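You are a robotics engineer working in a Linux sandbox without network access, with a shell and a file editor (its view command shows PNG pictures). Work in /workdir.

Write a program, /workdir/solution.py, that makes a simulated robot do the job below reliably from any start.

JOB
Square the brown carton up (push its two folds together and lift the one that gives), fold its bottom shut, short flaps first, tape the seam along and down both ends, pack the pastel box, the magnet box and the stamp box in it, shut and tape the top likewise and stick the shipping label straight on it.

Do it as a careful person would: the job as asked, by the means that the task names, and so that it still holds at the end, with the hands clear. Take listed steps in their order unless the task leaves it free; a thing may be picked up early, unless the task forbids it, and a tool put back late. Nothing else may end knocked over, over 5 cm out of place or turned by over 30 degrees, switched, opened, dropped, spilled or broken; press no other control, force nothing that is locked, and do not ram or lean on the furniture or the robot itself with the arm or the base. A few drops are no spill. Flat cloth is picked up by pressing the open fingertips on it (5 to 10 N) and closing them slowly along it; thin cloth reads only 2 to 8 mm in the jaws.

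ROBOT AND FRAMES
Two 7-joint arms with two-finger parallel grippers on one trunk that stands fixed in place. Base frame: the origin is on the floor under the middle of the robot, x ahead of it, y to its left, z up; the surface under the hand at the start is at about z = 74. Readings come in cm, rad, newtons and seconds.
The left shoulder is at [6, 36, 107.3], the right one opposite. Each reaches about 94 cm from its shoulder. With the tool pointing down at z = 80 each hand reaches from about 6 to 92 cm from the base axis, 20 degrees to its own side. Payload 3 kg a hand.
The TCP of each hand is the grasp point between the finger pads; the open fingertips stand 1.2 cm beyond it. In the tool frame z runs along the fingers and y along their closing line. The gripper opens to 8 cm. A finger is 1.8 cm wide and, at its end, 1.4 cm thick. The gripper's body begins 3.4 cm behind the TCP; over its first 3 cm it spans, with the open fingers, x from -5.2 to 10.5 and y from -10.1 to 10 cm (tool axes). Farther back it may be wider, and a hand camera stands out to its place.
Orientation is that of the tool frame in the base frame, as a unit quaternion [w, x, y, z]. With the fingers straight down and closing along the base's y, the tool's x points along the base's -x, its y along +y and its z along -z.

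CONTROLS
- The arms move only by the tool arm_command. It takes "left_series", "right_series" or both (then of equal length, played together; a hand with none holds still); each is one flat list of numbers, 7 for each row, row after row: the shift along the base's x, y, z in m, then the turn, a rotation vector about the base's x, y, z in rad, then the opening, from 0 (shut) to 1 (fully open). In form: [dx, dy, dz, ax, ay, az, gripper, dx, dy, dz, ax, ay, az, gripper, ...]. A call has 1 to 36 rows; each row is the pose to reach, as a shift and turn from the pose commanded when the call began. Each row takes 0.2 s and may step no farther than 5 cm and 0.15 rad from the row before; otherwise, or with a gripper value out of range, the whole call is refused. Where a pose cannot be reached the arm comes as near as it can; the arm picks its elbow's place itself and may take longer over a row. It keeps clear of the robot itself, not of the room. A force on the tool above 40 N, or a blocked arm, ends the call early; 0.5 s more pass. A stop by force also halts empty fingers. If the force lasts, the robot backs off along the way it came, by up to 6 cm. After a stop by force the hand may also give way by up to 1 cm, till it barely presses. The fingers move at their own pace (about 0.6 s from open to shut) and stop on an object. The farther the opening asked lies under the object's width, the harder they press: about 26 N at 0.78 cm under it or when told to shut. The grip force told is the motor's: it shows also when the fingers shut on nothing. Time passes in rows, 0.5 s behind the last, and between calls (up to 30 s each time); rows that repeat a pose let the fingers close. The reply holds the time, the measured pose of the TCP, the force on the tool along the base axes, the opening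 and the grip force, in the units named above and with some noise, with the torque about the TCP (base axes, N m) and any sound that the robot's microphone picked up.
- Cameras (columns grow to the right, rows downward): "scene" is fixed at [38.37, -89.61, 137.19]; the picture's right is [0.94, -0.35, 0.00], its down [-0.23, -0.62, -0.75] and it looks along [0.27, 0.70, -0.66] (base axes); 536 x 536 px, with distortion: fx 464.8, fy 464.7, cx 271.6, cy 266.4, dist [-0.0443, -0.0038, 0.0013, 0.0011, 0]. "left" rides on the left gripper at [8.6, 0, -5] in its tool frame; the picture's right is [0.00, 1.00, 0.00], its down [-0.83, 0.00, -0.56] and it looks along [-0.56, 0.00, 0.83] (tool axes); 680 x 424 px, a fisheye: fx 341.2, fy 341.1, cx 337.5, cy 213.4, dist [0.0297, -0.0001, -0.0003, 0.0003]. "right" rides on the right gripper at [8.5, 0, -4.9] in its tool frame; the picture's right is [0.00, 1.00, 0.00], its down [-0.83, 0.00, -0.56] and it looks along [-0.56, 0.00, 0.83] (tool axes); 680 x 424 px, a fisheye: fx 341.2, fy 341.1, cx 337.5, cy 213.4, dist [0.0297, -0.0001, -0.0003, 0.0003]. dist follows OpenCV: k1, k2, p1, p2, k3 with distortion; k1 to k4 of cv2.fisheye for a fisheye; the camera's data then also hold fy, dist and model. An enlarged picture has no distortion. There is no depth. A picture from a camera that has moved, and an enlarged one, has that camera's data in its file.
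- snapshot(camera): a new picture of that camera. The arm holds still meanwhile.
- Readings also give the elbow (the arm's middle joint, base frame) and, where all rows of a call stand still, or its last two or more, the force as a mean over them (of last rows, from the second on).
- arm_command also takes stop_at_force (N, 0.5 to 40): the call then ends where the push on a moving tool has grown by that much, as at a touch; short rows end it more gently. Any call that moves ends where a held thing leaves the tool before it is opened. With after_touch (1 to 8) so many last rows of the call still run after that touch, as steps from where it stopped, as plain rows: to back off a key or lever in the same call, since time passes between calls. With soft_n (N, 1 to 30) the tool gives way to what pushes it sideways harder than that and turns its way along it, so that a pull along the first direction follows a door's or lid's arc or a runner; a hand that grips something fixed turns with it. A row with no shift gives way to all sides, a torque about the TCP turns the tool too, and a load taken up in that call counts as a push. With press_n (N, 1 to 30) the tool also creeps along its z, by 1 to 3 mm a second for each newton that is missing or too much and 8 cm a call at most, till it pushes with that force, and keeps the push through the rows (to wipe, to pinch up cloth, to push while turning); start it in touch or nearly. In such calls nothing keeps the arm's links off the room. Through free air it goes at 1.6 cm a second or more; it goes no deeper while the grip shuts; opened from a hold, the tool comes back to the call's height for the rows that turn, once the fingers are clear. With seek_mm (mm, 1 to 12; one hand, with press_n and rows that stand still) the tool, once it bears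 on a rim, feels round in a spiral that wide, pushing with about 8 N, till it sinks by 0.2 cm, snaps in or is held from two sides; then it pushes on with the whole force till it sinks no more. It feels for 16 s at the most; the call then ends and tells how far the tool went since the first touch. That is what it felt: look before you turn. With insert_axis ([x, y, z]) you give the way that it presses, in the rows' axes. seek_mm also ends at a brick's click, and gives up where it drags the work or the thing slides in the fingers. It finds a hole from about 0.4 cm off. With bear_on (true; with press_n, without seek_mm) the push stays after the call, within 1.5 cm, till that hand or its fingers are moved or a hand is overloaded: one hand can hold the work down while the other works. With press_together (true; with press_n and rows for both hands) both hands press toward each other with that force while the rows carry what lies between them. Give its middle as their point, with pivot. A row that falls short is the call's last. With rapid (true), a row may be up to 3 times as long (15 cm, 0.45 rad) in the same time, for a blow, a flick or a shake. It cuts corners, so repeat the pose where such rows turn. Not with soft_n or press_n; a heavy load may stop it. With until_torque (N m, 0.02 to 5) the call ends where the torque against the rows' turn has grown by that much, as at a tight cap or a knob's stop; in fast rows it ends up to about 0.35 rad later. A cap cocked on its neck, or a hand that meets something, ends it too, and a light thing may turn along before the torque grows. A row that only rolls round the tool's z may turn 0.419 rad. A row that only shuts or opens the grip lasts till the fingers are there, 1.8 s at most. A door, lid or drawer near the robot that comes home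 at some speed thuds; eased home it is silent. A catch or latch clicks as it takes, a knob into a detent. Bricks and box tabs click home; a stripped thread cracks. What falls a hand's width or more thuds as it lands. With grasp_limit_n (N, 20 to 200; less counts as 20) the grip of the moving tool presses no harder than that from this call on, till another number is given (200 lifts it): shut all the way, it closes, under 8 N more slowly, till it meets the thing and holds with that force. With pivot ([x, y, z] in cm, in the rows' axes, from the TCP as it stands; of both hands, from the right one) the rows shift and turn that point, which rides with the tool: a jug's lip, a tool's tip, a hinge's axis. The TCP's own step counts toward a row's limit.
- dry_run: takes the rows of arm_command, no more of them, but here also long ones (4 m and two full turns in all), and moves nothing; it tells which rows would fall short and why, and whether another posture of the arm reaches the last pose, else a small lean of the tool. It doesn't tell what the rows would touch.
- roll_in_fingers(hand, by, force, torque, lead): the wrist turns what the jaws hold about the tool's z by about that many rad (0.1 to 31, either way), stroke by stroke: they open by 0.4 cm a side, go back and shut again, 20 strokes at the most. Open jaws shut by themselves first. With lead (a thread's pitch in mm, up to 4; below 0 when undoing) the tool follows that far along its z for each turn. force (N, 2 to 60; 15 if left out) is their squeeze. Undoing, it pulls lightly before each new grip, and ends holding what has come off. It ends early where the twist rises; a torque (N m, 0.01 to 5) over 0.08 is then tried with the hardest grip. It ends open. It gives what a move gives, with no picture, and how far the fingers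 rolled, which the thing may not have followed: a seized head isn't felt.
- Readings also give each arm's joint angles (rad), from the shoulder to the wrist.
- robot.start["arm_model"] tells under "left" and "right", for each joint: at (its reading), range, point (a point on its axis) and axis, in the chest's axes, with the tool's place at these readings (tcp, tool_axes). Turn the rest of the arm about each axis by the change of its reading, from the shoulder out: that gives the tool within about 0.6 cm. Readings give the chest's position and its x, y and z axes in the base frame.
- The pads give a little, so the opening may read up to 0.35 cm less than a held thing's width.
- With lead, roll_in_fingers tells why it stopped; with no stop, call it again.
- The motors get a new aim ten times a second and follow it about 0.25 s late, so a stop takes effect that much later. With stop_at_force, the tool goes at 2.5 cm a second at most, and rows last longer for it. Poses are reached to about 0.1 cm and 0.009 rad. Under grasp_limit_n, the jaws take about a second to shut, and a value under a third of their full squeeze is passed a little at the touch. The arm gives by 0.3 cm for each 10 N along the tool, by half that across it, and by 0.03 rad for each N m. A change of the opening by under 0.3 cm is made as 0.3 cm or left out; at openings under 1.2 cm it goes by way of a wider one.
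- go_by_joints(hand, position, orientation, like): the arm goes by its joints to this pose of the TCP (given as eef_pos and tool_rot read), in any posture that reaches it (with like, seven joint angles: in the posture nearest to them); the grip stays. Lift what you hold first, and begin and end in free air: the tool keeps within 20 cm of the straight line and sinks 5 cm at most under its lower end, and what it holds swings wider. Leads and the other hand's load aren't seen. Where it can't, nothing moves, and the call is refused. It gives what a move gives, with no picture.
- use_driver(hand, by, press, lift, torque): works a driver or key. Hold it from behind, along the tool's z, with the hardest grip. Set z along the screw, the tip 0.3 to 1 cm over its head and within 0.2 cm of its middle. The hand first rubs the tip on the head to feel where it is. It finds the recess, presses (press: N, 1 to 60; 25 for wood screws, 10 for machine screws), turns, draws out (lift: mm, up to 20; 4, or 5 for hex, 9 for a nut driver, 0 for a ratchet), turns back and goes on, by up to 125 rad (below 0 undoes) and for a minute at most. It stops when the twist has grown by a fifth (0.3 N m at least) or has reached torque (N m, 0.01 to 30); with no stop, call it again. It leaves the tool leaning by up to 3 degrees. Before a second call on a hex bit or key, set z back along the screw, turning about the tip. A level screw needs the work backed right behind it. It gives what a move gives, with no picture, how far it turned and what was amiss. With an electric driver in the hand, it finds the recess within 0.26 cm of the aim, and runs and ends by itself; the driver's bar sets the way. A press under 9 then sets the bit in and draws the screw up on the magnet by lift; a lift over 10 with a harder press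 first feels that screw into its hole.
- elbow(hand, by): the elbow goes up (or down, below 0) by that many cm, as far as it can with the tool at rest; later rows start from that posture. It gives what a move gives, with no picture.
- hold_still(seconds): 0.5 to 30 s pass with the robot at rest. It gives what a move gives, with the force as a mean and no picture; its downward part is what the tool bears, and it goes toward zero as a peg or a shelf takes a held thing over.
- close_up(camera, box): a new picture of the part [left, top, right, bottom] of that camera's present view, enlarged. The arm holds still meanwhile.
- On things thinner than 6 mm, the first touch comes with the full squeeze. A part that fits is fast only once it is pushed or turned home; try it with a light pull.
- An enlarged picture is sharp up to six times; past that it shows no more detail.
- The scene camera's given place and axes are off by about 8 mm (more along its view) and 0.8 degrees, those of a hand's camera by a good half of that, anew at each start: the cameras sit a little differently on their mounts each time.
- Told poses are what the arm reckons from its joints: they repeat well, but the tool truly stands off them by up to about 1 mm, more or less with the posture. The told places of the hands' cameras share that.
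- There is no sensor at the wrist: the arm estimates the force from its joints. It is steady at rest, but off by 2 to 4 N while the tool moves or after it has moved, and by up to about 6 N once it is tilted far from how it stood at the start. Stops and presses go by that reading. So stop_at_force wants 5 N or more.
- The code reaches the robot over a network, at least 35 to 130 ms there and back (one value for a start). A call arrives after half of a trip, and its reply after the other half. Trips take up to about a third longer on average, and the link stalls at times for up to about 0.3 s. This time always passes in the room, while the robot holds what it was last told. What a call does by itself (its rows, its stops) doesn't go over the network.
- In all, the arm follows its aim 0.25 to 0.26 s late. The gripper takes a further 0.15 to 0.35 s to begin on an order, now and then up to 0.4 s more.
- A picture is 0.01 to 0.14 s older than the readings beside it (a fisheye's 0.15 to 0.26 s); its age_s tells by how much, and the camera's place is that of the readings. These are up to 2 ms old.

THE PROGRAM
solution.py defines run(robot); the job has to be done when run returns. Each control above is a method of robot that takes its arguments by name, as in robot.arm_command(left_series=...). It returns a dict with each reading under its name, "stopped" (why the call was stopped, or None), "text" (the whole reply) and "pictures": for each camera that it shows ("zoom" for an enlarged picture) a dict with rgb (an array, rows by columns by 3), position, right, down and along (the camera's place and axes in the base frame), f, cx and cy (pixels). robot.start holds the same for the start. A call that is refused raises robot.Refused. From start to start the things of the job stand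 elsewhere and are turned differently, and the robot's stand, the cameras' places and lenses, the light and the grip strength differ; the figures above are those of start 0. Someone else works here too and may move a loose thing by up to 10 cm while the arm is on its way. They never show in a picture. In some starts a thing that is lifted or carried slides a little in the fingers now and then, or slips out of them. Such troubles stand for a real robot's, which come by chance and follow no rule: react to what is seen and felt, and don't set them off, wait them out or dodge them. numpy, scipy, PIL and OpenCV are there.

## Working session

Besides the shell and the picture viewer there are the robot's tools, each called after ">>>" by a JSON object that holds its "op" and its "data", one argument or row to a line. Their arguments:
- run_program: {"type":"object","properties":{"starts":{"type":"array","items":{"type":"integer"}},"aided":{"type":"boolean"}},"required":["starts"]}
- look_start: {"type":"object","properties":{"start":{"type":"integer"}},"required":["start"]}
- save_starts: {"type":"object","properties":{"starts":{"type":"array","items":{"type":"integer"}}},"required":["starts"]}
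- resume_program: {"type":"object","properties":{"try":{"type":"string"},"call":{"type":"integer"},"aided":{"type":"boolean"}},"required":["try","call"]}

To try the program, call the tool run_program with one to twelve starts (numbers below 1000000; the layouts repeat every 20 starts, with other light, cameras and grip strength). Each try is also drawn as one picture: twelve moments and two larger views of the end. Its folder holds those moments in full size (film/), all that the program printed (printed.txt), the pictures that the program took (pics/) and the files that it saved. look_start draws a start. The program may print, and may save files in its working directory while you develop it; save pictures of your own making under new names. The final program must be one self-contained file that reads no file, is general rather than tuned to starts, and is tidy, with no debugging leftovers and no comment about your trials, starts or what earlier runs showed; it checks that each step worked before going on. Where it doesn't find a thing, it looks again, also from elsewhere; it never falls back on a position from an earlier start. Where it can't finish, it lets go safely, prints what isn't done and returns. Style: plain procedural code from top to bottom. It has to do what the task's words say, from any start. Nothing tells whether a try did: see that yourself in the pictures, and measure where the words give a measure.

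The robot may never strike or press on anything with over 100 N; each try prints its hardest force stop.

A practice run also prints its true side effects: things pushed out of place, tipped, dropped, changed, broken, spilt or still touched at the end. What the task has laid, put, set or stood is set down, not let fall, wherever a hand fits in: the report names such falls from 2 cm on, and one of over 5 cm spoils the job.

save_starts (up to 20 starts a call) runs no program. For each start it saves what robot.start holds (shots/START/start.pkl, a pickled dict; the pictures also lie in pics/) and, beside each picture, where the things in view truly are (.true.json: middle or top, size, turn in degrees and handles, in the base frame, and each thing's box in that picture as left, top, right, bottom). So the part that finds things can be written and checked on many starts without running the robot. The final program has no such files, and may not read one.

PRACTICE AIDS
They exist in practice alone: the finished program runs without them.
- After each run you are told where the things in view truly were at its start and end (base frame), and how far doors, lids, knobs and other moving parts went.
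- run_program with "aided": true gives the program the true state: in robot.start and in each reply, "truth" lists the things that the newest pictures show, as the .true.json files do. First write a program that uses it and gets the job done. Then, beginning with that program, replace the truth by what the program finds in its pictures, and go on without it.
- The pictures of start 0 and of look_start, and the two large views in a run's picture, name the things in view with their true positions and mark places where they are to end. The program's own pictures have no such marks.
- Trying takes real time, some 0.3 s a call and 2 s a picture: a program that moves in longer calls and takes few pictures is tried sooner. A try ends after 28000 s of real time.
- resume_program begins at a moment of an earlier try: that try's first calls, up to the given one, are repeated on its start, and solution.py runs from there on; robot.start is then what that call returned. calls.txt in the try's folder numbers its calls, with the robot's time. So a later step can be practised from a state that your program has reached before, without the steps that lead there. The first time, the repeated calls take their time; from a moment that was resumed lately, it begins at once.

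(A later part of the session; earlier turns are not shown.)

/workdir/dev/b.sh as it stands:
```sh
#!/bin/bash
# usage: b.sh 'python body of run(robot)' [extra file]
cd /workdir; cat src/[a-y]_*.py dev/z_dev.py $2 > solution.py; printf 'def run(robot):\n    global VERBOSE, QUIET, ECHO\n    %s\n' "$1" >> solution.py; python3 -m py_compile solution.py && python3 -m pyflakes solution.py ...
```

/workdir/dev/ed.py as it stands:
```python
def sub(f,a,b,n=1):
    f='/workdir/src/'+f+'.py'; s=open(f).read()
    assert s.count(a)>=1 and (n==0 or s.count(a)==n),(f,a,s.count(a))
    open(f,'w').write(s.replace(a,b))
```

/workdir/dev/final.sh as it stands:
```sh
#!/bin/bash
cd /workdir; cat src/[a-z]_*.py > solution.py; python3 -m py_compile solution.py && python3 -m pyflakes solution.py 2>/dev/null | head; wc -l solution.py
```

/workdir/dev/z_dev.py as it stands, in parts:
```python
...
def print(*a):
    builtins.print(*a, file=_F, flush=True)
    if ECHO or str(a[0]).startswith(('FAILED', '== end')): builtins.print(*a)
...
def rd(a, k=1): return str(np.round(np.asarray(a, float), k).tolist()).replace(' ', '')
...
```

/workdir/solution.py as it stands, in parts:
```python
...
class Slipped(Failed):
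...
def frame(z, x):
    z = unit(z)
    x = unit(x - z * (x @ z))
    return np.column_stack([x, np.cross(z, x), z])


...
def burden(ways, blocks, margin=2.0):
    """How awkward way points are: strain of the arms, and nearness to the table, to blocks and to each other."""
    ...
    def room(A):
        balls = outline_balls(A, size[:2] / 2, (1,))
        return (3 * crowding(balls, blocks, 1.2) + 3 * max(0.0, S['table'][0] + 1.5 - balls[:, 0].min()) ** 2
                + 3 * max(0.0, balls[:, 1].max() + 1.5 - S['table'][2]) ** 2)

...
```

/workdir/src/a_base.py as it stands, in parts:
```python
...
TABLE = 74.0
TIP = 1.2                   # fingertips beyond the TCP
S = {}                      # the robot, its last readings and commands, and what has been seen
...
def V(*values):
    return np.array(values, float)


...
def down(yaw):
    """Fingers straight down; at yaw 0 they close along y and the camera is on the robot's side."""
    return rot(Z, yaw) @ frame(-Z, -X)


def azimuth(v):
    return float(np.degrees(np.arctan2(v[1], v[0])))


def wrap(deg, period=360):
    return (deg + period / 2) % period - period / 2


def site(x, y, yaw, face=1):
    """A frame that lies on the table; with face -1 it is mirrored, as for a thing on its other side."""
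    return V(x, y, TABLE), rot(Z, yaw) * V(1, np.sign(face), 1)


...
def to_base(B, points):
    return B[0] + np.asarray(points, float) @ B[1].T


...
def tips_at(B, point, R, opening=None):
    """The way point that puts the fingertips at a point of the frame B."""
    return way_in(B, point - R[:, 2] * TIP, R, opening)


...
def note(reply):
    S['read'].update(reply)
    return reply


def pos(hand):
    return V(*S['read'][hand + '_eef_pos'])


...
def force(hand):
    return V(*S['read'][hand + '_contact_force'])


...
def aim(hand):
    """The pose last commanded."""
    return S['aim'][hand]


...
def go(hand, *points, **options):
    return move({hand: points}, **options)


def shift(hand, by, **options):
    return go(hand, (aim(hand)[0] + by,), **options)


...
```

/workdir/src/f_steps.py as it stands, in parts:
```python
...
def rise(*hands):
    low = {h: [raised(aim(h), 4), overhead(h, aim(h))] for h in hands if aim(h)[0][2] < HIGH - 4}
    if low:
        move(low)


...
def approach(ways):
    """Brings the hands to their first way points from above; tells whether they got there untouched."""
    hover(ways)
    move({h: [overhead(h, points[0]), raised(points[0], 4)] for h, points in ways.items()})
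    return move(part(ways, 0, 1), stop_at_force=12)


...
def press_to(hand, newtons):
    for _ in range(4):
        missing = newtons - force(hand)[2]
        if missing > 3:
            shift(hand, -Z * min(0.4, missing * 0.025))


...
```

```bash
cd /workdir; cat dev/z_dev.py; cat dev/od.sh dev/lg.sh; grep -n -i "stopped\|force" runs/091_start137/log.txt | head -20; ls runs/091_start137
```

```text
# ================= development wrapper =================
import re, pickle, time, traceback, builtins
_F = open('log.txt', 'w'); ECHO = True
def print(*a):
    builtins.print(*a, file=_F, flush=True)
    if ECHO or str(a[0]).startswith(('FAILED', '== end')): builtins.print(*a)
_T = {}
class Spy:
    def __init__(self, robot, n):
        self.r, self.n, self.start, self.Refused = robot, n, robot.start, robot.Refused
    def __getattr__(self, name):
        def call(**kw):
            STATES[self.n] = pickle.dumps({k: v for k, v in S.items() if k not in ('robot', 'read', 'pictures', 'held', 'held2')})
            self.n += 1
            try: r = getattr(self.r, name)(**kw)
            except self.Refused as e:
                print(f'   #{self.n} REFUSED {name} {str(e)[:150]}'); self.n -= 1; raise
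            if name == 'snapshot': _T.update({t['name'].replace('brown carton ', ''): dict(t, n=self.n) for t in r.get('truth') or []})
            for t in r.get('truth') or []:
                if not t['name'].startswith('brown'):
                    c = V(*t['centre'], t['yaw'] / 10); old = WAS.setdefault(t['name'], c)
                    r0 = r; r = {**S['read'], **r}; hs = [h for h in HANDS if S['opening'][h] == 0 and np.linalg.norm(V(*r[h + '_eef_pos']) - c[:3]) < 7 and (r[h + '_gripper_width'] > 1.5 or 'shipp' in t['name'])]
                    if hs:
                        h = hs[0]; loc = (c[:3] - V(*r[h + '_eef_pos'])) @ Rotation.from_quat(np.roll(r[h + '_tool_rot'], -1)).as_matrix(); was = HELD.setdefault(t['name'], loc); WAS[t['name']] = c
                        if np.abs(loc - was).max() > (0.3 if 'shipp' not in t['name'] else 9): print(f"   #{self.n} SLID {t['name'][:10]} {rd(was)}>{rd(loc)} yaw {t['yaw']} tilt {t['tilt']}"); HELD[t['name']] = loc
                        continue
                    HELD.pop(t['name'], None)
                    if np.abs(wrap((c - old) * 10) / 10)[3] > 0.4 or np.abs(c - old)[:3].max() > 0.35: print(f"   #{self.n} MOVED {t['name'][:10]} {rd(old[:3])}>{rd(c[:3])} yaw {old[3] * 10:.0f}>{t['yaw']:.0f} tilt {t['tilt']}"); WAS[t['name']] = c
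            if TAPING and name == 'arm_command' and 'right_series' in kw:
                T = {t['name']: t for t in r.get('truth') or []}; R = Rotation.from_quat(np.roll(r['right_tool_rot'], -1)).as_matrix(); B = site(*S['carton']); p = V(*r['right_eef_pos'])
                G = R @ (rot(Y, -16) @ down(0)).T; line = f"      {self.n} roller{rd(to_frame(B, p + G @ (ROLLER - V(-4.6, -1.75, 2.9))) - Z * TAPING)} sw{np.degrees(np.arctan2(-(G[:, 0] @ B[1][:, 0]), -G[2, 0])):.0f} F{rd(V(*r['right_contact_force']) @ B[1], 0)} M{V(*r['right_wrist_torque']) @ B[1][:, 1]:.2f} g{r['right_grasp_force']:.0f} w{r['right_gripper_width']:.2f} FL{rd(V(*r['left_contact_force']) @ B[1], 0)}"
                if 'red tape gun' in T: line += f" gun{rd((V(*T['red tape gun']['centre']) - p) @ R)}"
                if 'brown carton' in T: line += f" wall{rd(to_frame(B, V(*T['brown carton']['centre']))[:2])}{wrap(T['brown carton']['yaw'] - S['carton'][2], 90):.0f}"
                print(line.replace('.0,', ',').replace('.0]', ']'), *re.findall('heard: [a-z, ]*', r['text']))
            m = ' | '.join(l for l in r['text'].split('\n') if not l.startswith(('clock', 'left_', 'right_', 'chest')) and 'joints allow' not in l and 'stops so far' not in l and 'picture' not in l)
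            if TAPING and m.startswith('heard'): m = ''
            if VERBOSE and name == 'arm_command' or (m and name != 'snapshot' and not ('as much as was asked' in m and QUIET)):
                print(f'   #{self.n} {name[:6]}', ' '.join(f"{h[0].upper()}{np.round(r[h + '_eef_pos'], 1).tolist()}F{np.round(r[h + '_contact_force']).astype(int).tolist()}w{r[h + '_gripper_width']:.1f}" for h in HANDS if h + '_series' in kw or kw.get('hand') == h).replace(' ', ''), m.replace('out of reach, approached as far as the arm can', 'OOR').replace('(the readings are from after the stop); the commanded pose is now the measured one', '')[:220])
            return r
        return call
TAPING = 0; VERBOSE = False; QUIET = True
def rd(a, k=1): return str(np.round(np.asarray(a, float), k).tolist()).replace(' ', '')
def fresh(): return {k: t for k, t in _T.items() if t['n'] > S['robot'].n - 8}
def true_standing(yaw):
    T = fresh(); pv = {k: V(*t['pivot']) for k, t in T.items() if k.endswith('flap')}
    us = [V(*t['axis']) for k, t in T.items() if k.endswith('flap') and k.split()[0] in ('front', 'back')]
    u = us[0] * np.sign(us[0] @ V(cos(yaw), sin(yaw), 0))
    pv.update({k.replace('brown carton', 'front'): V(*t['centre']) for k, t in T.items() if k in ('brown carton', 'back wall', 'left wall', 'right wall')})
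    m = {w: np.mean([p for k, p in pv.items() if k.startswith(w)], 0) for w in ('front', 'back', 'left', 'right') if any(k.startswith(w) for k in pv)}
    c = (m['front'] + m['back']) / 2 if 'front' in m and 'back' in m else (m['left'] + m['right']) / 2
    return V(c[0], c[1], azimuth(u))
def flaps_now():
    T = fresh()
    return ' '.join(e[0] + ':' + ','.join(f"{T[k]['now']:.0f}" if k in T else '?' for k in [f'{w} {e} flap' for w in ('front', 'back', 'left', 'right')]) for e in ('bottom', 'top')) + ' th' + ','.join(f"{T[k]['now']:.0f}" for k in ('right wall', 'left wall') if k in T)[:3]
LOG = []; STATES = {}; PICS = []; WAS = {}; HELD = {}
def _wrap(name, show):
    f = globals()[name]
    def g(*a, **k):
        t = time.process_time(); r = f(*a, **k)
        try: s = show(r, *a, **k)
        except Exception as e: s = f'{r} ({e!r})'[:150]
        if s: print(f"  #{S['robot'].n} {name}: {s}" + (f' {time.process_time() - t:.0f}s' if time.process_time() - t > 3 else ''))
        if name.startswith('find_') and a: LOG.append((name, [p['n'] for p in a[0]], a[1:], k, r, fresh()))
        return r
    globals()[name] = g
def _lying(r, *a):
    s = f'{rd(r[0])} fill {r[1]:.2f}'
    if 'brown carton' in fresh():
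        t = fresh()['brown carton']; yaw = t['yaw'] + 90; c = V(*t['centre']) - rot(Z, yaw) @ Y * 7.5
        s += f" err {rd(r[0][:3] - V(c[0], c[1], yaw))} {flaps_now().split()[-1]}"
    return s
def _standing(r, *a):
    s = f'{rd(r[0][:3])}{rd(r[0][3:], 0)} fill {r[1]:.2f}'
    if fresh(): s += f' err {rd(r[0][:3] - true_standing(r[0][2]))} {flaps_now()}'
    return s
def _thing(name, dy, per):
    def show(r, pics, *a, **k):
        n = a[0] if name is None else name
        if r is None: return f'{n} NOT FOUND'
        q = r[0] if isinstance(r, tuple) else r; t = fresh().get(n) or (_T.get(n) if len(pics) > 4 else None)
        return f'{n[:6]} {rd(q)}' + (f" err {rd([q[0] - t['centre'][0], q[1] - t['centre'][1], wrap(q[2] - t['yaw'] - dy, per)])} z{t['centre'][2]} tilt{t['tilt']}" if t else '')
    return show
_snap = snap
def snap(hand):
    p = _snap(hand); p['n'] = S['robot'].n; PICS.append(({k: v for k, v in p.items()}, fresh())); return p
_wrap('find_lying', _lying); _wrap('find_standing', _standing)
_wrap('find_gun', _thing('red tape gun', 0, 360)); _wrap('find_box', _thing(None, 0, 180)); _wrap('find_label', _thing('shipping label', 90, 360))
_wrap('find_sheet', lambda r, p, x, y, h: h > 8 and _thing('shipping label', 90, 180)(r, p))
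_wrap('tape_shows', lambda r, *a: str(r)); _wrap('shows_inside', lambda r, *a: str(r))
_wrap('best_place', lambda r, *a: rd(r, 0)); _wrap('best_slide', lambda r, *a: rd(r[-1], 0))
def dev_run(robot, steps, resume=None, first=0, last=99, call=None):
    begin(robot); n = 0
    if call:
        S.update(pickle.loads(pickle.load(open(f'/workdir/runs/{resume}/states.pkl', 'rb'))[call])); n = call
    elif resume:
        old = pickle.load(open(f'/workdir/runs/{resume}/state{first}.pkl', 'rb')); n = old.pop('n'); S.update(old)
    S['robot'] = Spy(robot, n)
    if n: S.setdefault('gun rest', S['gun']); S.setdefault('caution', 1.7); S['gun'], S['gun rest'] = (V(*S[k], 1)[:4] for k in ('gun', 'gun rest'))
    try:
        for i, step in list(enumerate(steps))[first:last + 1]:
            print(f"== {i} {getattr(step, '__name__', '')} at call {S['robot'].n} t={S['read']['clock']:.0f}")
            pickle.dump({**{k: v for k, v in S.items() if k not in ('robot', 'read', 'pictures')}, 'n': S['robot'].n}, open(f'state{i}.pkl', 'wb'))
            step()
        print(f"== end at call {S['robot'].n} t={S['read']['clock']:.0f}")
        pickle.dump({**{k: v for k, v in S.items() if k not in ('robot', 'read', 'pictures')}, 'n': S['robot'].n}, open(f'state{i + 1}.pkl', 'wb'))
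    except Exception:
        tb = traceback.extract_tb(__import__('sys').exc_info()[2])
        print('FAILED at call', S['robot'].n, '>'.join(f.name for f in tb[1:]), traceback.format_exc().splitlines()[-1], tb[-1].line[:80] if tb[-1].name != 'need' else '')
        builtins.print(traceback.format_exc(), file=_F, flush=True)
    pickle.dump(STATES, open('states.pkl', 'wb'))
    pickle.dump((S['mount'], S['cast'], S.get('table'), LOG, PICS), open('log.pkl', 'wb'))
def see(name, cam='scene', at=None, n=45):
    """scene zoom on a point"""
    if at is not None:
        if 'scene' not in _T: _T['scene'] = dict(S['robot'].snapshot(camera='scene')['pictures']['scene'], n=-99)
        c = _T['scene']; d = at - c['position']; u, v = c['cx'] + c['f'] * (d @ c['right']) / (d @ c['along']), c['cy'] + c['f'] * (d @ c['down']) / (d @ c['along'])
        u, v = np.clip([u, v], n, 535 - n)
        r = S['robot'].close_up(camera='scene', box=[int(u - n), int(v - n), int(u + n), int(v + n)]); im = r['pictures']['zoom']['rgb']
    else:
        r = S['robot'].snapshot(camera=cam); im = r['pictures'][cam]['rgb']
    note(r); SEEN.append(im); cv2.imwrite(f'see{len(SEEN):02}.png', im[..., ::-1])
    t = [t for t in r.get('truth') or [] if t['name'] == name]
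    return t and (t[0]['centre'], t[0]['yaw'], t[0]['tilt'])
SEEN = []
def ends(top):
    """dev: pictures of both tape ends"""
    B = site(*S['carton'])
    hover({'left': [(to_base(B, V(20, 16, 0)), rot(X, -10) @ down(-110), 8)], 'right': [(to_base(B, V(-18, -12, 0)), down(50), 8)]})
    for h, s in SIDES:
        p = snap(h); c = to_base(B, V(s * 11.4, 0, top - 2.5)); uv = project(p, c); r = 9 * p['f'] / np.linalg.norm(c - p['position'])
        z = S['robot'].close_up(camera=h, box=[int(v) for v in np.clip((uv[0] - r, uv[1] - r, uv[0] + r, uv[1] + r), 0, (679, 423, 679, 423))])
        note(z); SEEN.append(0); cv2.imwrite(f'see{len(SEEN):02}.png', z['pictures']['zoom']['rgb'][..., ::-1])
    hover({'right': [(V(30, -25, HIGH), down(0), 8)]})
    see('', at=to_base(B, V(-11.4, 0, top - 2.5)), n=40)
    see('', at=to_base(B, V(11.4, 0, top - 2.5)), n=40)
_wrap('label_hangs', lambda r, p, tool: str(r) + ' %.2f' % np.mean(sample(p, evidence(p, 'label'), to_base(tool, np.stack((lambda a, b: [a, 0.5 - 0.26 * b, b])(*np.meshgrid(np.arange(-3, 3.1, 0.3), np.arange(3, 9.1, 0.3))), -1))) > 0))
_run_tape = run_tape
def run_tape(B, top, f):
    global TAPING
    TAPING = top
    try: _run_tape(B, top, f)
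    finally: TAPING = 0
#!/bin/bash
# only the odd lines
/workdir/dev/lg.sh "$@" | grep -v " fs: \|best_\|find_lying\|seam_covered: True\|shows_inside: True\|heard: snap$\|find_box.*err \[-\?0[.0-9]*,-\?0[.0-9]*,\|find_gun: red ta \[\|SLID red" | awk '/^==/{h=$0;next}{if(h){print h;h=""};print}' | cut -c1-${W:-175}
#!/bin/bash
# condensed log: lg.sh run [from-step]
f=$(ls -d /workdir/runs/$1 /workdir/runs/$1* 2>/dev/null | awk "{print length, \$0}" | sort -n | head -1 | cut -d" " -f2)/log.txt
awk -v s="${2:-0}" -v e="${3:-99}" '/^== [0-9]/{on=($2>=s && $2<=e)} on' $f | grep -v "heard: rip\|^  File\|^    [a-z~^]\|^Traceback\|^     " | sed 's/find_standing/fs/; s/the commanded pose is now the measured one//; s/out of reach, approached as far as the arm can/OOR/; s/\.0\b//g; s/(1 is at the shoulder)//; s/(the readings are from after the stop).*//' | cut -c1-190
66:   #269 arm_co L[49.4,-22.7,98.0]F[-3,1,-2]w8.0R[70.6,-32.8,98.0]F[0,3,-1]w8.0 right hand OOR: row 1 (row 1: the arm is stretched; short by 2.1 cm and 0.0 rad) | stopped in row 1 (left hand): the arm was blocked (arm near the other arm); the commanded pose is now the measured one
73:   #323 arm_co L[68.0,-3.0,78.8]F[-1,2,1]w1.6 stopped in row 2 (left hand): the force on the tool passed its limit at 40 N 
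89:   #433 arm_co L[68.6,-3.3,78.8]F[-1,1,1]w1.6 stopped in row 3 (left hand): the force on the tool passed its limit at 40 N 
92:   #450 arm_co L[69.4,-3.7,78.8]F[-3,1,2]w1.6 stopped in row 4 (left hand): the force on the tool passed its limit at 40 N 
calls.txt
film
film.png
log.pkl
log.txt
pics
printed.txt
solution.py
state0.pkl
state1.pkl
state10.pkl
state11.pkl
state12.pkl
state2.pkl
state3.pkl
state4.pkl
state5.pkl
state6.pkl
state7.pkl
state8.pkl
state9.pkl
states.pkl
```

```bash
cd /workdir; dev/od.sh 091_start137 | cut -c1-250 | head -60
```

```text
== 0 survey at call 0 t=0
  #23 find_label: shippi [69.3,10.1,11.2] err [0,-0,0.2] z81.5 tilt0
== 5 tape_bottom at call 116 t=198
  #209 tape_shows: True
   #214 arm_co L[76.2,-2.5,109]F[0,0,0]w8.0R[45.9,-40.6,108.9]F[0,0,-1]w8 left hand OOR: row 1 (row 1: the arm is stretched; short by 0.7 cm and 0 rad)
  #216 tape_shows: True
  #218 tape_shows: True
== 7 open_top at call 259 t=432
   #269 arm_co L[49.4,-22.7,98]F[-3,1,-2]w8.0R[70.6,-32.8,98]F[0,3,-1]w8 right hand OOR: row 1 (row 1: the arm is stretched; short by 2.1 cm and 0 rad) | stopped in row 1 (lef
   #291 MOVED pastel box [60.7,10,75.3]>[51.9,9.9,75.3] yaw -90>-90 tilt 0
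   #307 MOVED magnet box [57.4,-4.8,75.6]>[55.9,-2.4,75.6] yaw 146>146 tilt 0
   #323 arm_co L[68,-3,78.8]F[-1,2,1]w1.6 stopped in row 2 (left hand): the force on the tool passed its limit at 40 N 
== 8 pack at call 359 t=606
   #376 SLID pastel box [-0.3,0.1,1.4]>[-0.4,-0,1.8] yaw 153 tilt 0
   #433 MOVED stamp box [67.8,-2.8,75.8]>[68.2,-3.1,75.8] yaw -30>-31 tilt 0
   #433 arm_co L[68.6,-3.3,78.8]F[-1,1,1]w1.6 stopped in row 3 (left hand): the force on the tool passed its limit at 40 N 
   #450 MOVED stamp box [68.2,-3.1,75.8]>[68.9,-3.5,75.8] yaw -31>-31 tilt 0
   #450 arm_co L[69.4,-3.7,78.8]F[-3,1,2]w1.6 stopped in row 4 (left hand): the force on the tool passed its limit at 40 N 
== 10 tape_top at call 523 t=880
   #531 MOVED pastel box [60.4,-28,75.7]>[60.6,-25.3,75.7] yaw 153>109 tilt 0
   #531 MOVED magnet box [60.4,-28,78.6]>[60.6,-25.3,78.6] yaw 153>109 tilt 0
   #531 MOVED stamp box [60.3,-28,82]>[60.6,-25.2,82] yaw 153>109 tilt 0
  #615 tape_shows: True
  #622 tape_shows: True
  #624 tape_shows: True
== 11 stick_label at call 624 t=1042
   #633 MOVED pastel box [60.6,-25.3,75.7]>[60.7,-24.5,75.6] yaw 109>91 tilt 0
   #633 MOVED magnet box [60.6,-25.3,78.6]>[60.7,-24.4,78.5] yaw 109>91 tilt 0
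   #633 MOVED stamp box [60.6,-25.2,82]>[60.7,-24.4,81.9] yaw 109>91 tilt 0
  #646 find_label: shippi [69.3,10,11.1] err [-0,-0.1,0.1] z81.5 tilt0
   #654 MOVED shipping l [69.3,10.1,81.5]>[69.3,10.1,82.1] yaw -79>-79 tilt 0
   #656 MOVED shipping l [69.3,10.1,82.1]>[69.6,10.1,82.6] yaw -79>-79 tilt 0
  #663 label_hangs: True 0.86
   #667 MOVED shipping l [60.9,-20.8,85.6]>[60.6,-20.8,84.5] yaw -89>-89 tilt 0
  #671 label_hangs: False 0.00
  #679 find_sheet: shippi [60.6,-20.7,0.4] err [0,0.1,-0.6] z84.5 tilt0
  #712 find_sheet: shippi [60.6,-20.8,0.9] err [0,0,-0.1] z84.5 tilt0
```

```bash
cd /workdir; cat > dev/x.py <<'E'
def x1():
    name = 'stamp box'; start, size = S['boxes'][name]
    print('box', rd(start))
    d = V(3.8, -2.8, -7.5)
    def truth():
        r = S['robot'].snapshot(camera='scene'); note(r)
        t = [t for t in r['truth'] if t['name'] == name]
        return t and (t[0]['centre'], t[0]['yaw'], t[0]['tilt'])
    for variant, yawoff, opts in (('as is', 0, {}), ('press', 0, dict(press_n=7)), ('across', 90, {}), ('across press', 90, dict(press_n=7))):
        t = truth(); start = V(t[0][0], t[0][1], start[2] + wrap(t[1] - start[2], 180))
        sign = 1 if start[0] < 69.5 else -1
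        R = down(-32 - 90 + yawoff - start[2])
        def way(place, up): return tips_at(site(*place), Z * (size[2] + up), R, 1.6)
        path = [start + sign * d * k for k in np.linspace(0, 1, 9)]
        approach({'left': [way(path[0], 0.8)]})
        go('left', way(path[0], -0.1), step=0.3); press_to('left', 8)
        up = to_base(aim('left'), Z * TIP)[2] - TABLE - size[2]
        print(variant, 'pressed', rd(force('left')), 'up', round(up, 2), 'y az', round(azimuth(aim('left')[1][:, 1])), t)
        ok = go('left', *[way(place, up) for place in path[1:]], step=1.2, turn=4, **opts)
        print('  ok', ok, rd(pos('left')), rd(force('left')), S['read']['text'][-200:].replace('\n', '|'))
        shift('left', Z * 6); rise('left')
        print('  box', truth(), 'goal', rd(path[-1]))
E
dev/b.sh 'dev_run(robot,[survey,x1],"091_start137",1,1)' dev/x.py
```

```text
(no output)
```

>>> {"op": "resume_program", "data": {
  "try": "091_start137",
  "call": 23,
  "aided": true
}}

```text
start 137: the program ran to its end; ended at 84 s after 44 calls; force stops 2, the hardest at 40 N; side effects: none; picture: runs/092_start137/film.png
truly, at the start (base frame, cm): brown carton middle [61.3, -25.1, 74.2], turned -91.0 degrees; pastel box middle [60.7, 10.0, 75.3], turned -90.0 degrees; brown carton inside top [56.8, -25.0, 81.8], turned -91.0 degrees; magnet box middle [57.4, -4.8, 75.6], turned 146.0 degrees; stamp box middle [67.8, -2.8, 75.8], turned -30.0 degrees; shipping label middle [69.3, 10.1, 81.5], turned -79.0 degrees; brown carton back bottom flap middle [52.2, -40.0, 75.1], turned to 0.0 degrees (shut 90.0, open 0.0); label feeder middle [71.8, 10.6, 77.7], turned -79.0 degrees; brown carton front bottom flap middle [52.4, -25.0, 74.2], turned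 to 0.0 degrees (shut 90.0, open 0.0); brown carton back wall middle [61.1, -40.1, 75.1], turned to 178.0 degrees (shut 90.0, open 0.0); brown carton left bottom flap middle [52.8, -21.5, 74.8], turned to 0.0 degrees (shut 90.0, open 0.0); brown carton left wall middle [61.3, -21.6, 74.8], turned to 2.0 degrees (shut 90.0, open 0.0); brown carton back top flap middle [70.0, -40.2, 75.1], turned to 0.0 degrees (shut 90.0, open 0.0); brown carton front top flap middle [70.1, -25.2, 74.2], turned to 0.0 degrees (shut 90.0, open 0.0); brown carton left top flap middle [69.8, -21.7, 74.8], turned to 0.0 degrees (shut 90.0, open 0.0)
truly, at the end (base frame, cm): brown carton middle [61.3, -25.1, 74.2], turned -91.0 degrees; pastel box middle [60.7, 10.0, 75.3], turned -90.0 degrees; brown carton inside top [56.8, -25.0, 81.8], turned -91.0 degrees; magnet box middle [57.4, -4.8, 75.6], turned 146.0 degrees; stamp box middle [70.8, -4.7, 75.8], turned -36.0 degrees; shipping label middle [69.3, 10.1, 81.5], turned -79.0 degrees; brown carton back bottom flap middle [52.2, -40.0, 75.1], turned to 0.0 degrees (shut 90.0, open 0.0); label feeder middle [71.8, 10.6, 77.7], turned -79.0 degrees; brown carton back wall middle [61.1, -40.1, 75.1], turned to 178.0 degrees (shut 90.0, open 0.0); brown carton front bottom flap middle [52.4, -25.0, 74.2], turned to 0.0 degrees (shut 90.0, open 0.0); brown carton left top flap middle [69.8, -21.7, 74.8], turned to 0.0 degrees (shut 90.0, open 0.0); brown carton back top flap middle [70.0, -40.2, 75.1], turned to 0.0 degrees (shut 90.0, open 0.0); brown carton left bottom flap middle [52.8, -21.5, 74.8], turned to 0.0 degrees (shut 90.0, open 0.0); brown carton left wall middle [61.3, -21.6, 74.8], turned to 2.0 degrees (shut 90.0, open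 0.0); carton leaflet middle [94.3, -21.9, 87.3], turned -78.0 degrees; brown carton front top flap middle [70.1, -25.2, 74.2], turned to 0.0 degrees (shut 90.0, open 0.0)
truly, parts that move: brown carton back bottom flap turns from 90 (shut) to 0 (open) degrees: 0 at the start, 0 to 0 on the way, 0 at the end; brown carton front bottom flap turns from 90 (shut) to 0 (open) degrees: 0 at the start, 0 to 0 on the way, 0 at the end; brown carton back wall turns from 90 (shut) to 0 (open) degrees: 178 at the start, 178 to 178 on the way, 178 at the end; brown carton left bottom flap turns from 90 (shut) to 0 (open) degrees: 0 at the start, 0 to 0 on the way, 0 at the end; brown carton left wall turns from 90 (shut) to 0 (open) degrees: 2 at the start, 2 to 2 on the way, 2 at the end; brown carton back top flap turns from 90 (shut) to 0 (open) degrees: 0 at the start, 0 to 0 on the way, 0 at the end; brown carton front top flap turns from 90 (shut) to 0 (open) degrees: 0 at the start, 0 to 0 on the way, 0 at the end; brown carton left top flap turns from 90 (shut) to 0 (open) degrees: 0 at the start, 0 to 0 on the way, 0 at the end
== 1 x1 at call 23 t=26
box [67.8,-2.8,149.2]
as is pressed [-2.2,2.7,7.0] up -0.3 y az -32 ([67.8, -2.8, 75.8], -30.0, 0)
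   #32 MOVED stamp box [67.8,-2.8,75.8]>[68.5,-3.3,75.8] yaw -30>-32 tilt 0
   #32 arm_co L[69.2,-3.8,78.8]F[-1,0,1]w1.7 stopped in row 5 (left hand): the force on the tool passed its limit at 40 N 
  ok False [69.2,-3.8,78.8] [-1.0,-0.2,1.3] 0]]|stops so far: 1, the hardest at 40 N|stopped in row 5 (left hand): the force on the tool passed its limit at 40 N (the readings are from after the stop); the commanded pose is now the measured one
  box ([68.5, -3.3, 75.8], -32.0, 0) goal [71.6,-5.6,142.5]
press pressed [-1.4,2.1,6.1] up -0.23 y az -32 ([68.5, -3.3, 75.8], -32.0, 0)
   #42 MOVED stamp box [68.5,-3.3,75.8]>[70.7,-5.0,75.8] yaw -32>-36 tilt 0
   #42 arm_co L[71.6,-5.6,78.8]F[-1,1,3]w1.7 stopped in row 8 (left hand): the force on the tool passed its limit at 40 N 
  ok False [71.6,-5.6,78.8] [-1.0,0.8,2.9] 0]]|stops so far: 2, the hardest at 40 N|stopped in row 8 (left hand): the force on the tool passed its limit at 40 N (the readings are from after the stop); the commanded pose is now the measured one
  box ([70.7, -5.0, 75.8], -36.0, 0) goal [72.3,-6.1,140.5]
across pressed [-2.8,2.0,6.4] up -0.29 y az 58 ([70.7, -5.0, 75.8], -36.0, 0)
   #54 MOVED stamp box [70.7,-5.0,75.8]>[67.7,-2.6,75.8] yaw -36>-29 tilt 0
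  ok True [67.0,-2.2,78.8] [2.6,-1.7,6.0] rn about the tool's z of: [4.189, -2.269]|chest position: [-0.02, 0.0, 107.29]|chest axes: [[1.0, 0.0001, 0.0001], [-0.0001, 1.0, 0.0001], [-0.0001, -0.0001, 1.0]]|stops so far: 2, the hardest at 40 N
  box ([67.6, -2.5, 75.8], -29.0, 0) goal [66.9,-2.2,151.5]
across press pressed [-2.7,0.5,5.7] up -0.22 y az 58 ([67.6, -2.5, 75.8], -29.0, 0)
   #64 MOVED stamp box [67.7,-2.6,75.8]>[70.8,-4.8,75.8] yaw -29>-36 tilt 0
  ok True [71.4,-5.3,78.8] [-3.8,2.2,8.5] ow a turn about the tool's z of: [3.84, -2.443]|chest position: [-0.04, 0.02, 107.29]|chest axes: [[1.0, 0.0, 0.0003], [0.0, 1.0, -0.0001], [-0.0003, 0.0001, 1.0]]|stops so far: 2, the hardest at 40 N
  box ([70.8, -4.7, 75.8], -36.0, 0) goal [71.4,-5.3,143.5]
== end at call 67 t=84
```

```bash
cd /workdir/dev; python3 - <<'E'
from ed import sub
sub('f_steps', '''    choices = []
    for hand in hands:
        for R in grips:
            choices.append((burden({hand: [way(place, 0) for place in path[::4]]}, blocks, 1.2), hand, R))
''', '''    choices, course = [], (path[-1] - path[0])[:2]
    for hand in hands:
        for R in grips:
            in_file = (way(path[4], 0)[1][:2, 1] @ course) ** 2 / (course @ course + 0.1)
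            choices.append((burden({hand: [way(place, 0) for place in path[::4]]}, blocks, 1.2) + 2 * in_file, hand, R))
''')
sub('f_steps', '''    """Presses the fingertips on a thing and takes it along a path; grips are rotations in the thing's frame."""
''', '''    """Presses the fingertips on a thing and takes it along a path, side by side if there is room.

    The grips to choose from are rotations in the thing's frame.
    """
''')
sub('z_run', "except (Failed, robot.Refused) as trouble:", "except Exception as trouble:")
sub('z_run', "    except robot.Refused as trouble:", "    except (Failed, robot.Refused) as trouble:")
E
cd /workdir; dev/final.sh; python3 - <<'E'
import ast,re
src=open('/workdir/solution.py').read()
t=ast.parse(src)
names=[]
for n in t.body:
    if isinstance(n,(ast.FunctionDef,ast.ClassDef)): names.append(n.name)
    elif isinstance(n,ast.Assign):
        for x in ast.walk(n.targets[0]):
            if isinstance(x,ast.Name): names.append(x.id)
for n in names:
    c=len(re.findall(r'\b'+n+r'\b',src))
    if c<2: print('unused',n)
print(max(len(l) for l in src.split('\n')), sum(len(l)>130 for l in src.split('\n')))
for k in ("'wood'","'tape'","'table'","'card'","'dark'","'thing'"): print(k, src.count(k))
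E
python3 -m pyflakes solution.py
```

```text
1845 solution.py
unused run
142 9
'wood' 2
'tape' 2
'table' 9
'card' 5
'dark' 4
'thing' 3
python3.13: No module named pyflakes
```

>>> {"op": "run_program", "data": {
  "starts": [204,205,207,210,212,213,214,215,219,200,209,217]
}}

```text
start 204: the program ran to its end; ended at 1084 s after 673 calls; force stops 0; side effects: none; picture: runs/093_start204/film.png
truly, at the start (base frame, cm): brown carton middle [50.3, -26.0, 74.2], turned -95.0 degrees; pastel box middle [39.7, 5.7, 75.3], turned 102.0 degrees; brown carton inside top [45.9, -25.6, 81.8], turned -95.0 degrees; magnet box middle [49.2, 4.9, 75.6], turned 59.0 degrees; stamp box middle [53.9, -6.0, 75.8], turned -112.0 degrees; shipping label middle [66.7, 3.5, 81.5], turned -85.0 degrees; label feeder middle [69.2, 3.7, 77.7], turned -85.0 degrees; brown carton back wall middle [49.0, -40.9, 75.1], turned to 178.0 degrees (shut 90.0, open 0.0); brown carton back top flap middle [57.8, -41.7, 75.1], turned to 0.0 degrees (shut 90.0, open 0.0); brown carton right wall middle [48.7, -44.5, 74.4], turned to 2.0 degrees (shut 90.0, open 0.0); brown carton back bottom flap middle [40.1, -40.2, 75.1], turned to 0.0 degrees (shut 90.0, open 0.0); brown carton right bottom flap middle [40.2, -43.7, 74.4], turned to -0.0 degrees (shut 90.0, open 0.0); brown carton front top flap middle [59.1, -26.8, 74.2], turned to 0.0 degrees (shut 90.0, open 0.0); brown carton left wall middle [50.6, -22.5, 74.8], turned to 2.0 degrees (shut 90.0, open 0.0); brown carton left top flap middle [59.1, -23.3, 74.8], turned to 0.0 degrees (shut 90.0, open 0.0); brown carton front bottom flap middle [41.4, -25.2, 74.2], turned to 0.0 degrees (shut 90.0, open 0.0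)
truly, at the end (base frame, cm): brown carton middle [56.4, -16.1, 79.2], turned 0.0 degrees; shipping label middle [56.4, -20.5, 84.5], turned -89.0 degrees; brown carton front top flap middle [56.5, -19.9, 84.3], turned to 90.7 degrees (shut 90.0, open 0.0); brown carton back top flap middle [56.6, -27.6, 84.3], turned to 90.4 degrees (shut 90.0, open 0.0); brown carton back wall middle [56.7, -31.5, 79.2], turned to 90.6 degrees (shut 90.0, open 0.0); brown carton left top flap middle [49.2, -23.8, 83.5], turned to 96.7 degrees (shut 90.0, open 0.0); brown carton right top flap middle [63.9, -23.7, 83.6], turned to 94.9 degrees (shut 90.0, open 0.0); red tape gun middle [53.1, -60.5, 76.9], turned 10.0 degrees; label feeder middle [69.2, 3.7, 77.7], turned -85.0 degrees; brown carton left wall middle [45.4, -23.9, 79.2], turned to 89.4 degrees (shut 90.0, open 0.0); brown carton right wall middle [67.7, -23.7, 79.2], turned to 89.4 degrees (shut 90.0, open 0.0); carton leaflet middle [85.8, -27.4, 87.3], turned -81.0 degrees
truly, parts that move: brown carton back wall turns from 90 (shut) to 0 (open) degrees: 178 at the start, 71.1 to 178 on the way, 90.6 at the end; brown carton back top flap turns from 90 (shut) to 0 (open) degrees: 0 at the start, -121.7 to 90.7 on the way, 90.4 at the end; brown carton right wall turns from 90 (shut) to 0 (open) degrees: 2 at the start, 2 to 108.9 on the way, 89.4 at the end; brown carton back bottom flap turns from 90 (shut) to 0 (open) degrees: 0 at the start, -2 to 90.7 on the way, 90 at the end; brown carton right bottom flap turns from 90 (shut) to 0 (open) degrees: -0 at the start, -0.8 to 162 on the way, 92.8 at the end; brown carton front top flap turns from 90 (shut) to 0 (open) degrees: 0 at the start, -125.2 to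 90.7 on the way, 90.7 at the end; brown carton left wall turns from 90 (shut) to 0 (open) degrees: 2 at the start, 2 to 108.9 on the way, 89.4 at the end; brown carton left top flap turns from 90 (shut) to 0 (open) degrees: 0 at the start, -35.8 to 162.8 on the way, 96.7 at the end
The carton is packed, taped and labelled.

start 205: the program ran to its end; ended at 969 s after 615 calls; force stops 0; side effects: none; picture: runs/093_start205/film.png
truly, at the start (base frame, cm): brown carton middle [44.4, -17.1, 74.2], turned -86.0 degrees; pastel box middle [47.3, 29.1, 75.3], turned -138.0 degrees; brown carton inside top [39.9, -17.4, 81.8], turned -86.0 degrees; magnet box middle [33.0, 13.7, 75.6], turned 149.0 degrees; stamp box middle [47.8, 6.9, 75.8], turned 152.0 degrees; shipping label middle [60.6, 16.5, 81.5], turned -102.0 degrees; carton leaflet middle [83.0, -24.9, 87.3], turned -88.0 degrees; brown carton back top flap middle [54.3, -31.5, 75.1], turned to 0.0 degrees (shut 90.0, open 0.0); brown carton front top flap middle [53.3, -16.5, 74.2], turned to 0.0 degrees (shut 90.0, open 0.0); label feeder middle [63.1, 15.9, 77.7], turned -102.0 degrees; brown carton left top flap middle [52.6, -13.0, 74.8], turned to 0.0 degrees (shut 90.0, open 0.0); brown carton back wall middle [45.4, -32.1, 75.1], turned to 178.0 degrees (shut 90.0, open 0.0); brown carton right wall middle [45.7, -35.6, 74.4], turned to 2.0 degrees (shut 90.0, open 0.0); brown carton left wall middle [44.1, -13.6, 74.8], turned to 2.0 degrees (shut 90.0, open 0.0); red tape gun middle [47.9, -50.6, 76.9], turned 10.0 degrees; brown carton back bottom flap middle [36.6, -32.7, 75.1], turned to 0.0 degrees (shut 90.0, open 0.0)
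truly, at the end (base frame, cm): brown carton middle [55.0, -15.5, 79.2], turned 0.0 degrees; shipping label middle [60.9, 18.4, 81.5], turned -109.0 degrees; label feeder middle [63.3, 17.5, 77.7], turned -109.0 degrees; red tape gun middle [48.0, -50.5, 76.9], turned 10.0 degrees; brown carton back top flap middle [55.1, -27.0, 84.3], turned to 90.6 degrees (shut 90.0, open 0.0); brown carton left top flap middle [47.7, -23.1, 83.5], turned to 96.8 degrees (shut 90.0, open 0.0); brown carton back wall middle [55.1, -30.8, 79.2], turned to 90.7 degrees (shut 90.0, open 0.0)
truly, parts that move: brown carton back top flap turns from 90 (shut) to 0 (open) degrees: 0 at the start, -123.1 to 90.8 on the way, 90.6 at the end; brown carton front top flap turns from 90 (shut) to 0 (open) degrees: 0 at the start, -124.4 to 90.7 on the way, 90.7 at the end; brown carton left top flap turns from 90 (shut) to 0 (open) degrees: 0 at the start, -36.9 to 162.3 on the way, 96.8 at the end; brown carton back wall turns from 90 (shut) to 0 (open) degrees: 178 at the start, 71.1 to 178 on the way, 90.7 at the end; brown carton right wall turns from 90 (shut) to 0 (open) degrees: 2 at the start, 2 to 108.9 on the way, 89.3 at the end; brown carton left wall turns from 90 (shut) to 0 (open) degrees: 2 at the start, 2 to 108.9 on the way, 89.3 at the end; brown carton back bottom flap turns from 90 (shut) to 0 (open) degrees: 0 at the start, -2.1 to 90.7 on the way, 90 at the end; brown carton right bottom flap turns from 90 (shut) to 0 (open) degrees: -0 at the start, -0.4 to 162.6 on the way, 93 at the end
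Stopped: the label could not be taken. Not done: stick label.

start 207: the program ran to its end; ended at 500 s after 331 calls; force stops 7, the hardest at 43 N; side effects: none; picture: runs/093_start207/film.png
truly, at the start (base frame, cm): brown carton middle [57.2, -17.6, 74.2], turned -83.0 degrees; pastel box middle [62.3, -0.2, 75.3], turned -12.0 degrees; brown carton inside top [52.7, -18.1, 81.8], turned -83.0 degrees; magnet box middle [58.0, 22.9, 75.6], turned 68.0 degrees; stamp box middle [50.0, 12.1, 75.8], turned -159.0 degrees; shipping label middle [73.7, 6.8, 81.5], turned -95.0 degrees; brown carton back bottom flap middle [50.2, -33.5, 75.1], turned to 0.0 degrees (shut 90.0, open 0.0); brown carton back wall middle [59.0, -32.4, 75.1], turned to 178.0 degrees (shut 90.0, open 0.0); brown carton front bottom flap middle [48.3, -18.6, 74.2], turned to 0.0 degrees (shut 90.0, open 0.0); label feeder middle [76.3, 6.5, 77.7], turned -95.0 degrees; brown carton left bottom flap middle [48.3, -15.1, 74.8], turned to 0.0 degrees (shut 90.0, open 0.0); brown carton back top flap middle [67.8, -31.3, 75.1], turned to 0.0 degrees (shut 90.0, open 0.0); brown carton left wall middle [56.7, -14.1, 74.8], turned to 2.0 degrees (shut 90.0, open 0.0); brown carton front top flap middle [66.0, -16.5, 74.2], turned to 0.0 degrees (shut 90.0, open 0.0); brown carton left top flap middle [65.1, -13.0, 74.8], turned to 0.0 degrees (shut 90.0, open 0.0); red tape gun middle [62.9, -55.6, 76.9], turned 10.0 degrees
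truly, at the end (base frame, cm): brown carton middle [61.5, -32.0, 86.6], turned 159.0 degrees; pastel box middle [62.3, 0.1, 75.3], turned -12.0 degrees; brown carton inside top [58.7, -39.2, 91.1], turned 159.0 degrees; magnet box middle [58.0, 22.9, 75.6], turned 68.0 degrees; stamp box middle [50.0, 12.1, 75.8], turned -159.0 degrees; shipping label middle [73.7, 6.8, 81.5], turned -95.0 degrees; brown carton front bottom flap middle [60.4, -34.9, 94.0], turned to 53.6 degrees (shut 90.0, open 0.0); brown carton left bottom flap middle [65.4, -41.6, 91.0], turned to 95.3 degrees (shut 90.0, open 0.0); brown carton back bottom flap middle [56.4, -43.2, 94.0], turned to 53.2 degrees (shut 90.0, open 0.0); brown carton left wall middle [68.8, -43.1, 86.6], turned to 87.4 degrees (shut 90.0, open 0.0); brown carton right bottom flap middle [51.4, -36.5, 90.9], turned to 96.8 degrees (shut 90.0, open 0.0); red tape gun middle [74.7, -30.3, 78.9], turned 141.0 degrees; brown carton front top flap middle [61.4, -32.1, 77.8], turned to 1.0 degrees (shut 90.0, open 0.0); brown carton back wall middle [55.3, -46.1, 86.6], turned to 92.6 degrees (shut 90.0, open 0.0); brown carton right wall middle [48.0, -35.0, 86.6], turned to 87.4 degrees (shut 90.0, open 0.0); brown carton left top flap middle [68.8, -43.1, 78.2], turned to 0.0 degrees (shut 90.0, open 0.0)
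truly, parts that move: brown carton back bottom flap turns from 90 (shut) to 0 (open) degrees: 0 at the start, -1.9 to 90.7 on the way, 53.2 at the end; brown carton back wall turns from 90 (shut) to 0 (open) degrees: 178 at the start, 71.1 to 178 on the way, 92.6 at the end; brown carton front bottom flap turns from 90 (shut) to 0 (open) degrees: 0 at the start, 0 to 90.8 on the way, 53.6 at the end; brown carton left bottom flap turns from 90 (shut) to 0 (open) degrees: 0 at the start, -0.8 to 161.1 on the way, 95.3 at the end; brown carton back top flap turns from 90 (shut) to 0 (open) degrees: 0 at the start, 0 to 3.3 on the way, 1.5 at the end; brown carton left wall turns from 90 (shut) to 0 (open) degrees: 2 at the start, 2 to 108.9 on the way, 87.4 at the end; brown carton front top flap turns from 90 (shut) to 0 (open) degrees: 0 at the start, -2.8 to 4.3 on the way, 1 at the end; brown carton left top flap turns from 90 (shut) to 0 (open) degrees: 0 at the start, 0 to 0 on the way, 0 at the end
Stopped: the tape gun could not be taken. Not done: tape bottom, turn over, open top, pack, fold top, tape top, stick label.

start 210: the program ran to its end; ended at 536 s after 331 calls; force stops 0; side effects: none; picture: runs/093_start210/film.png
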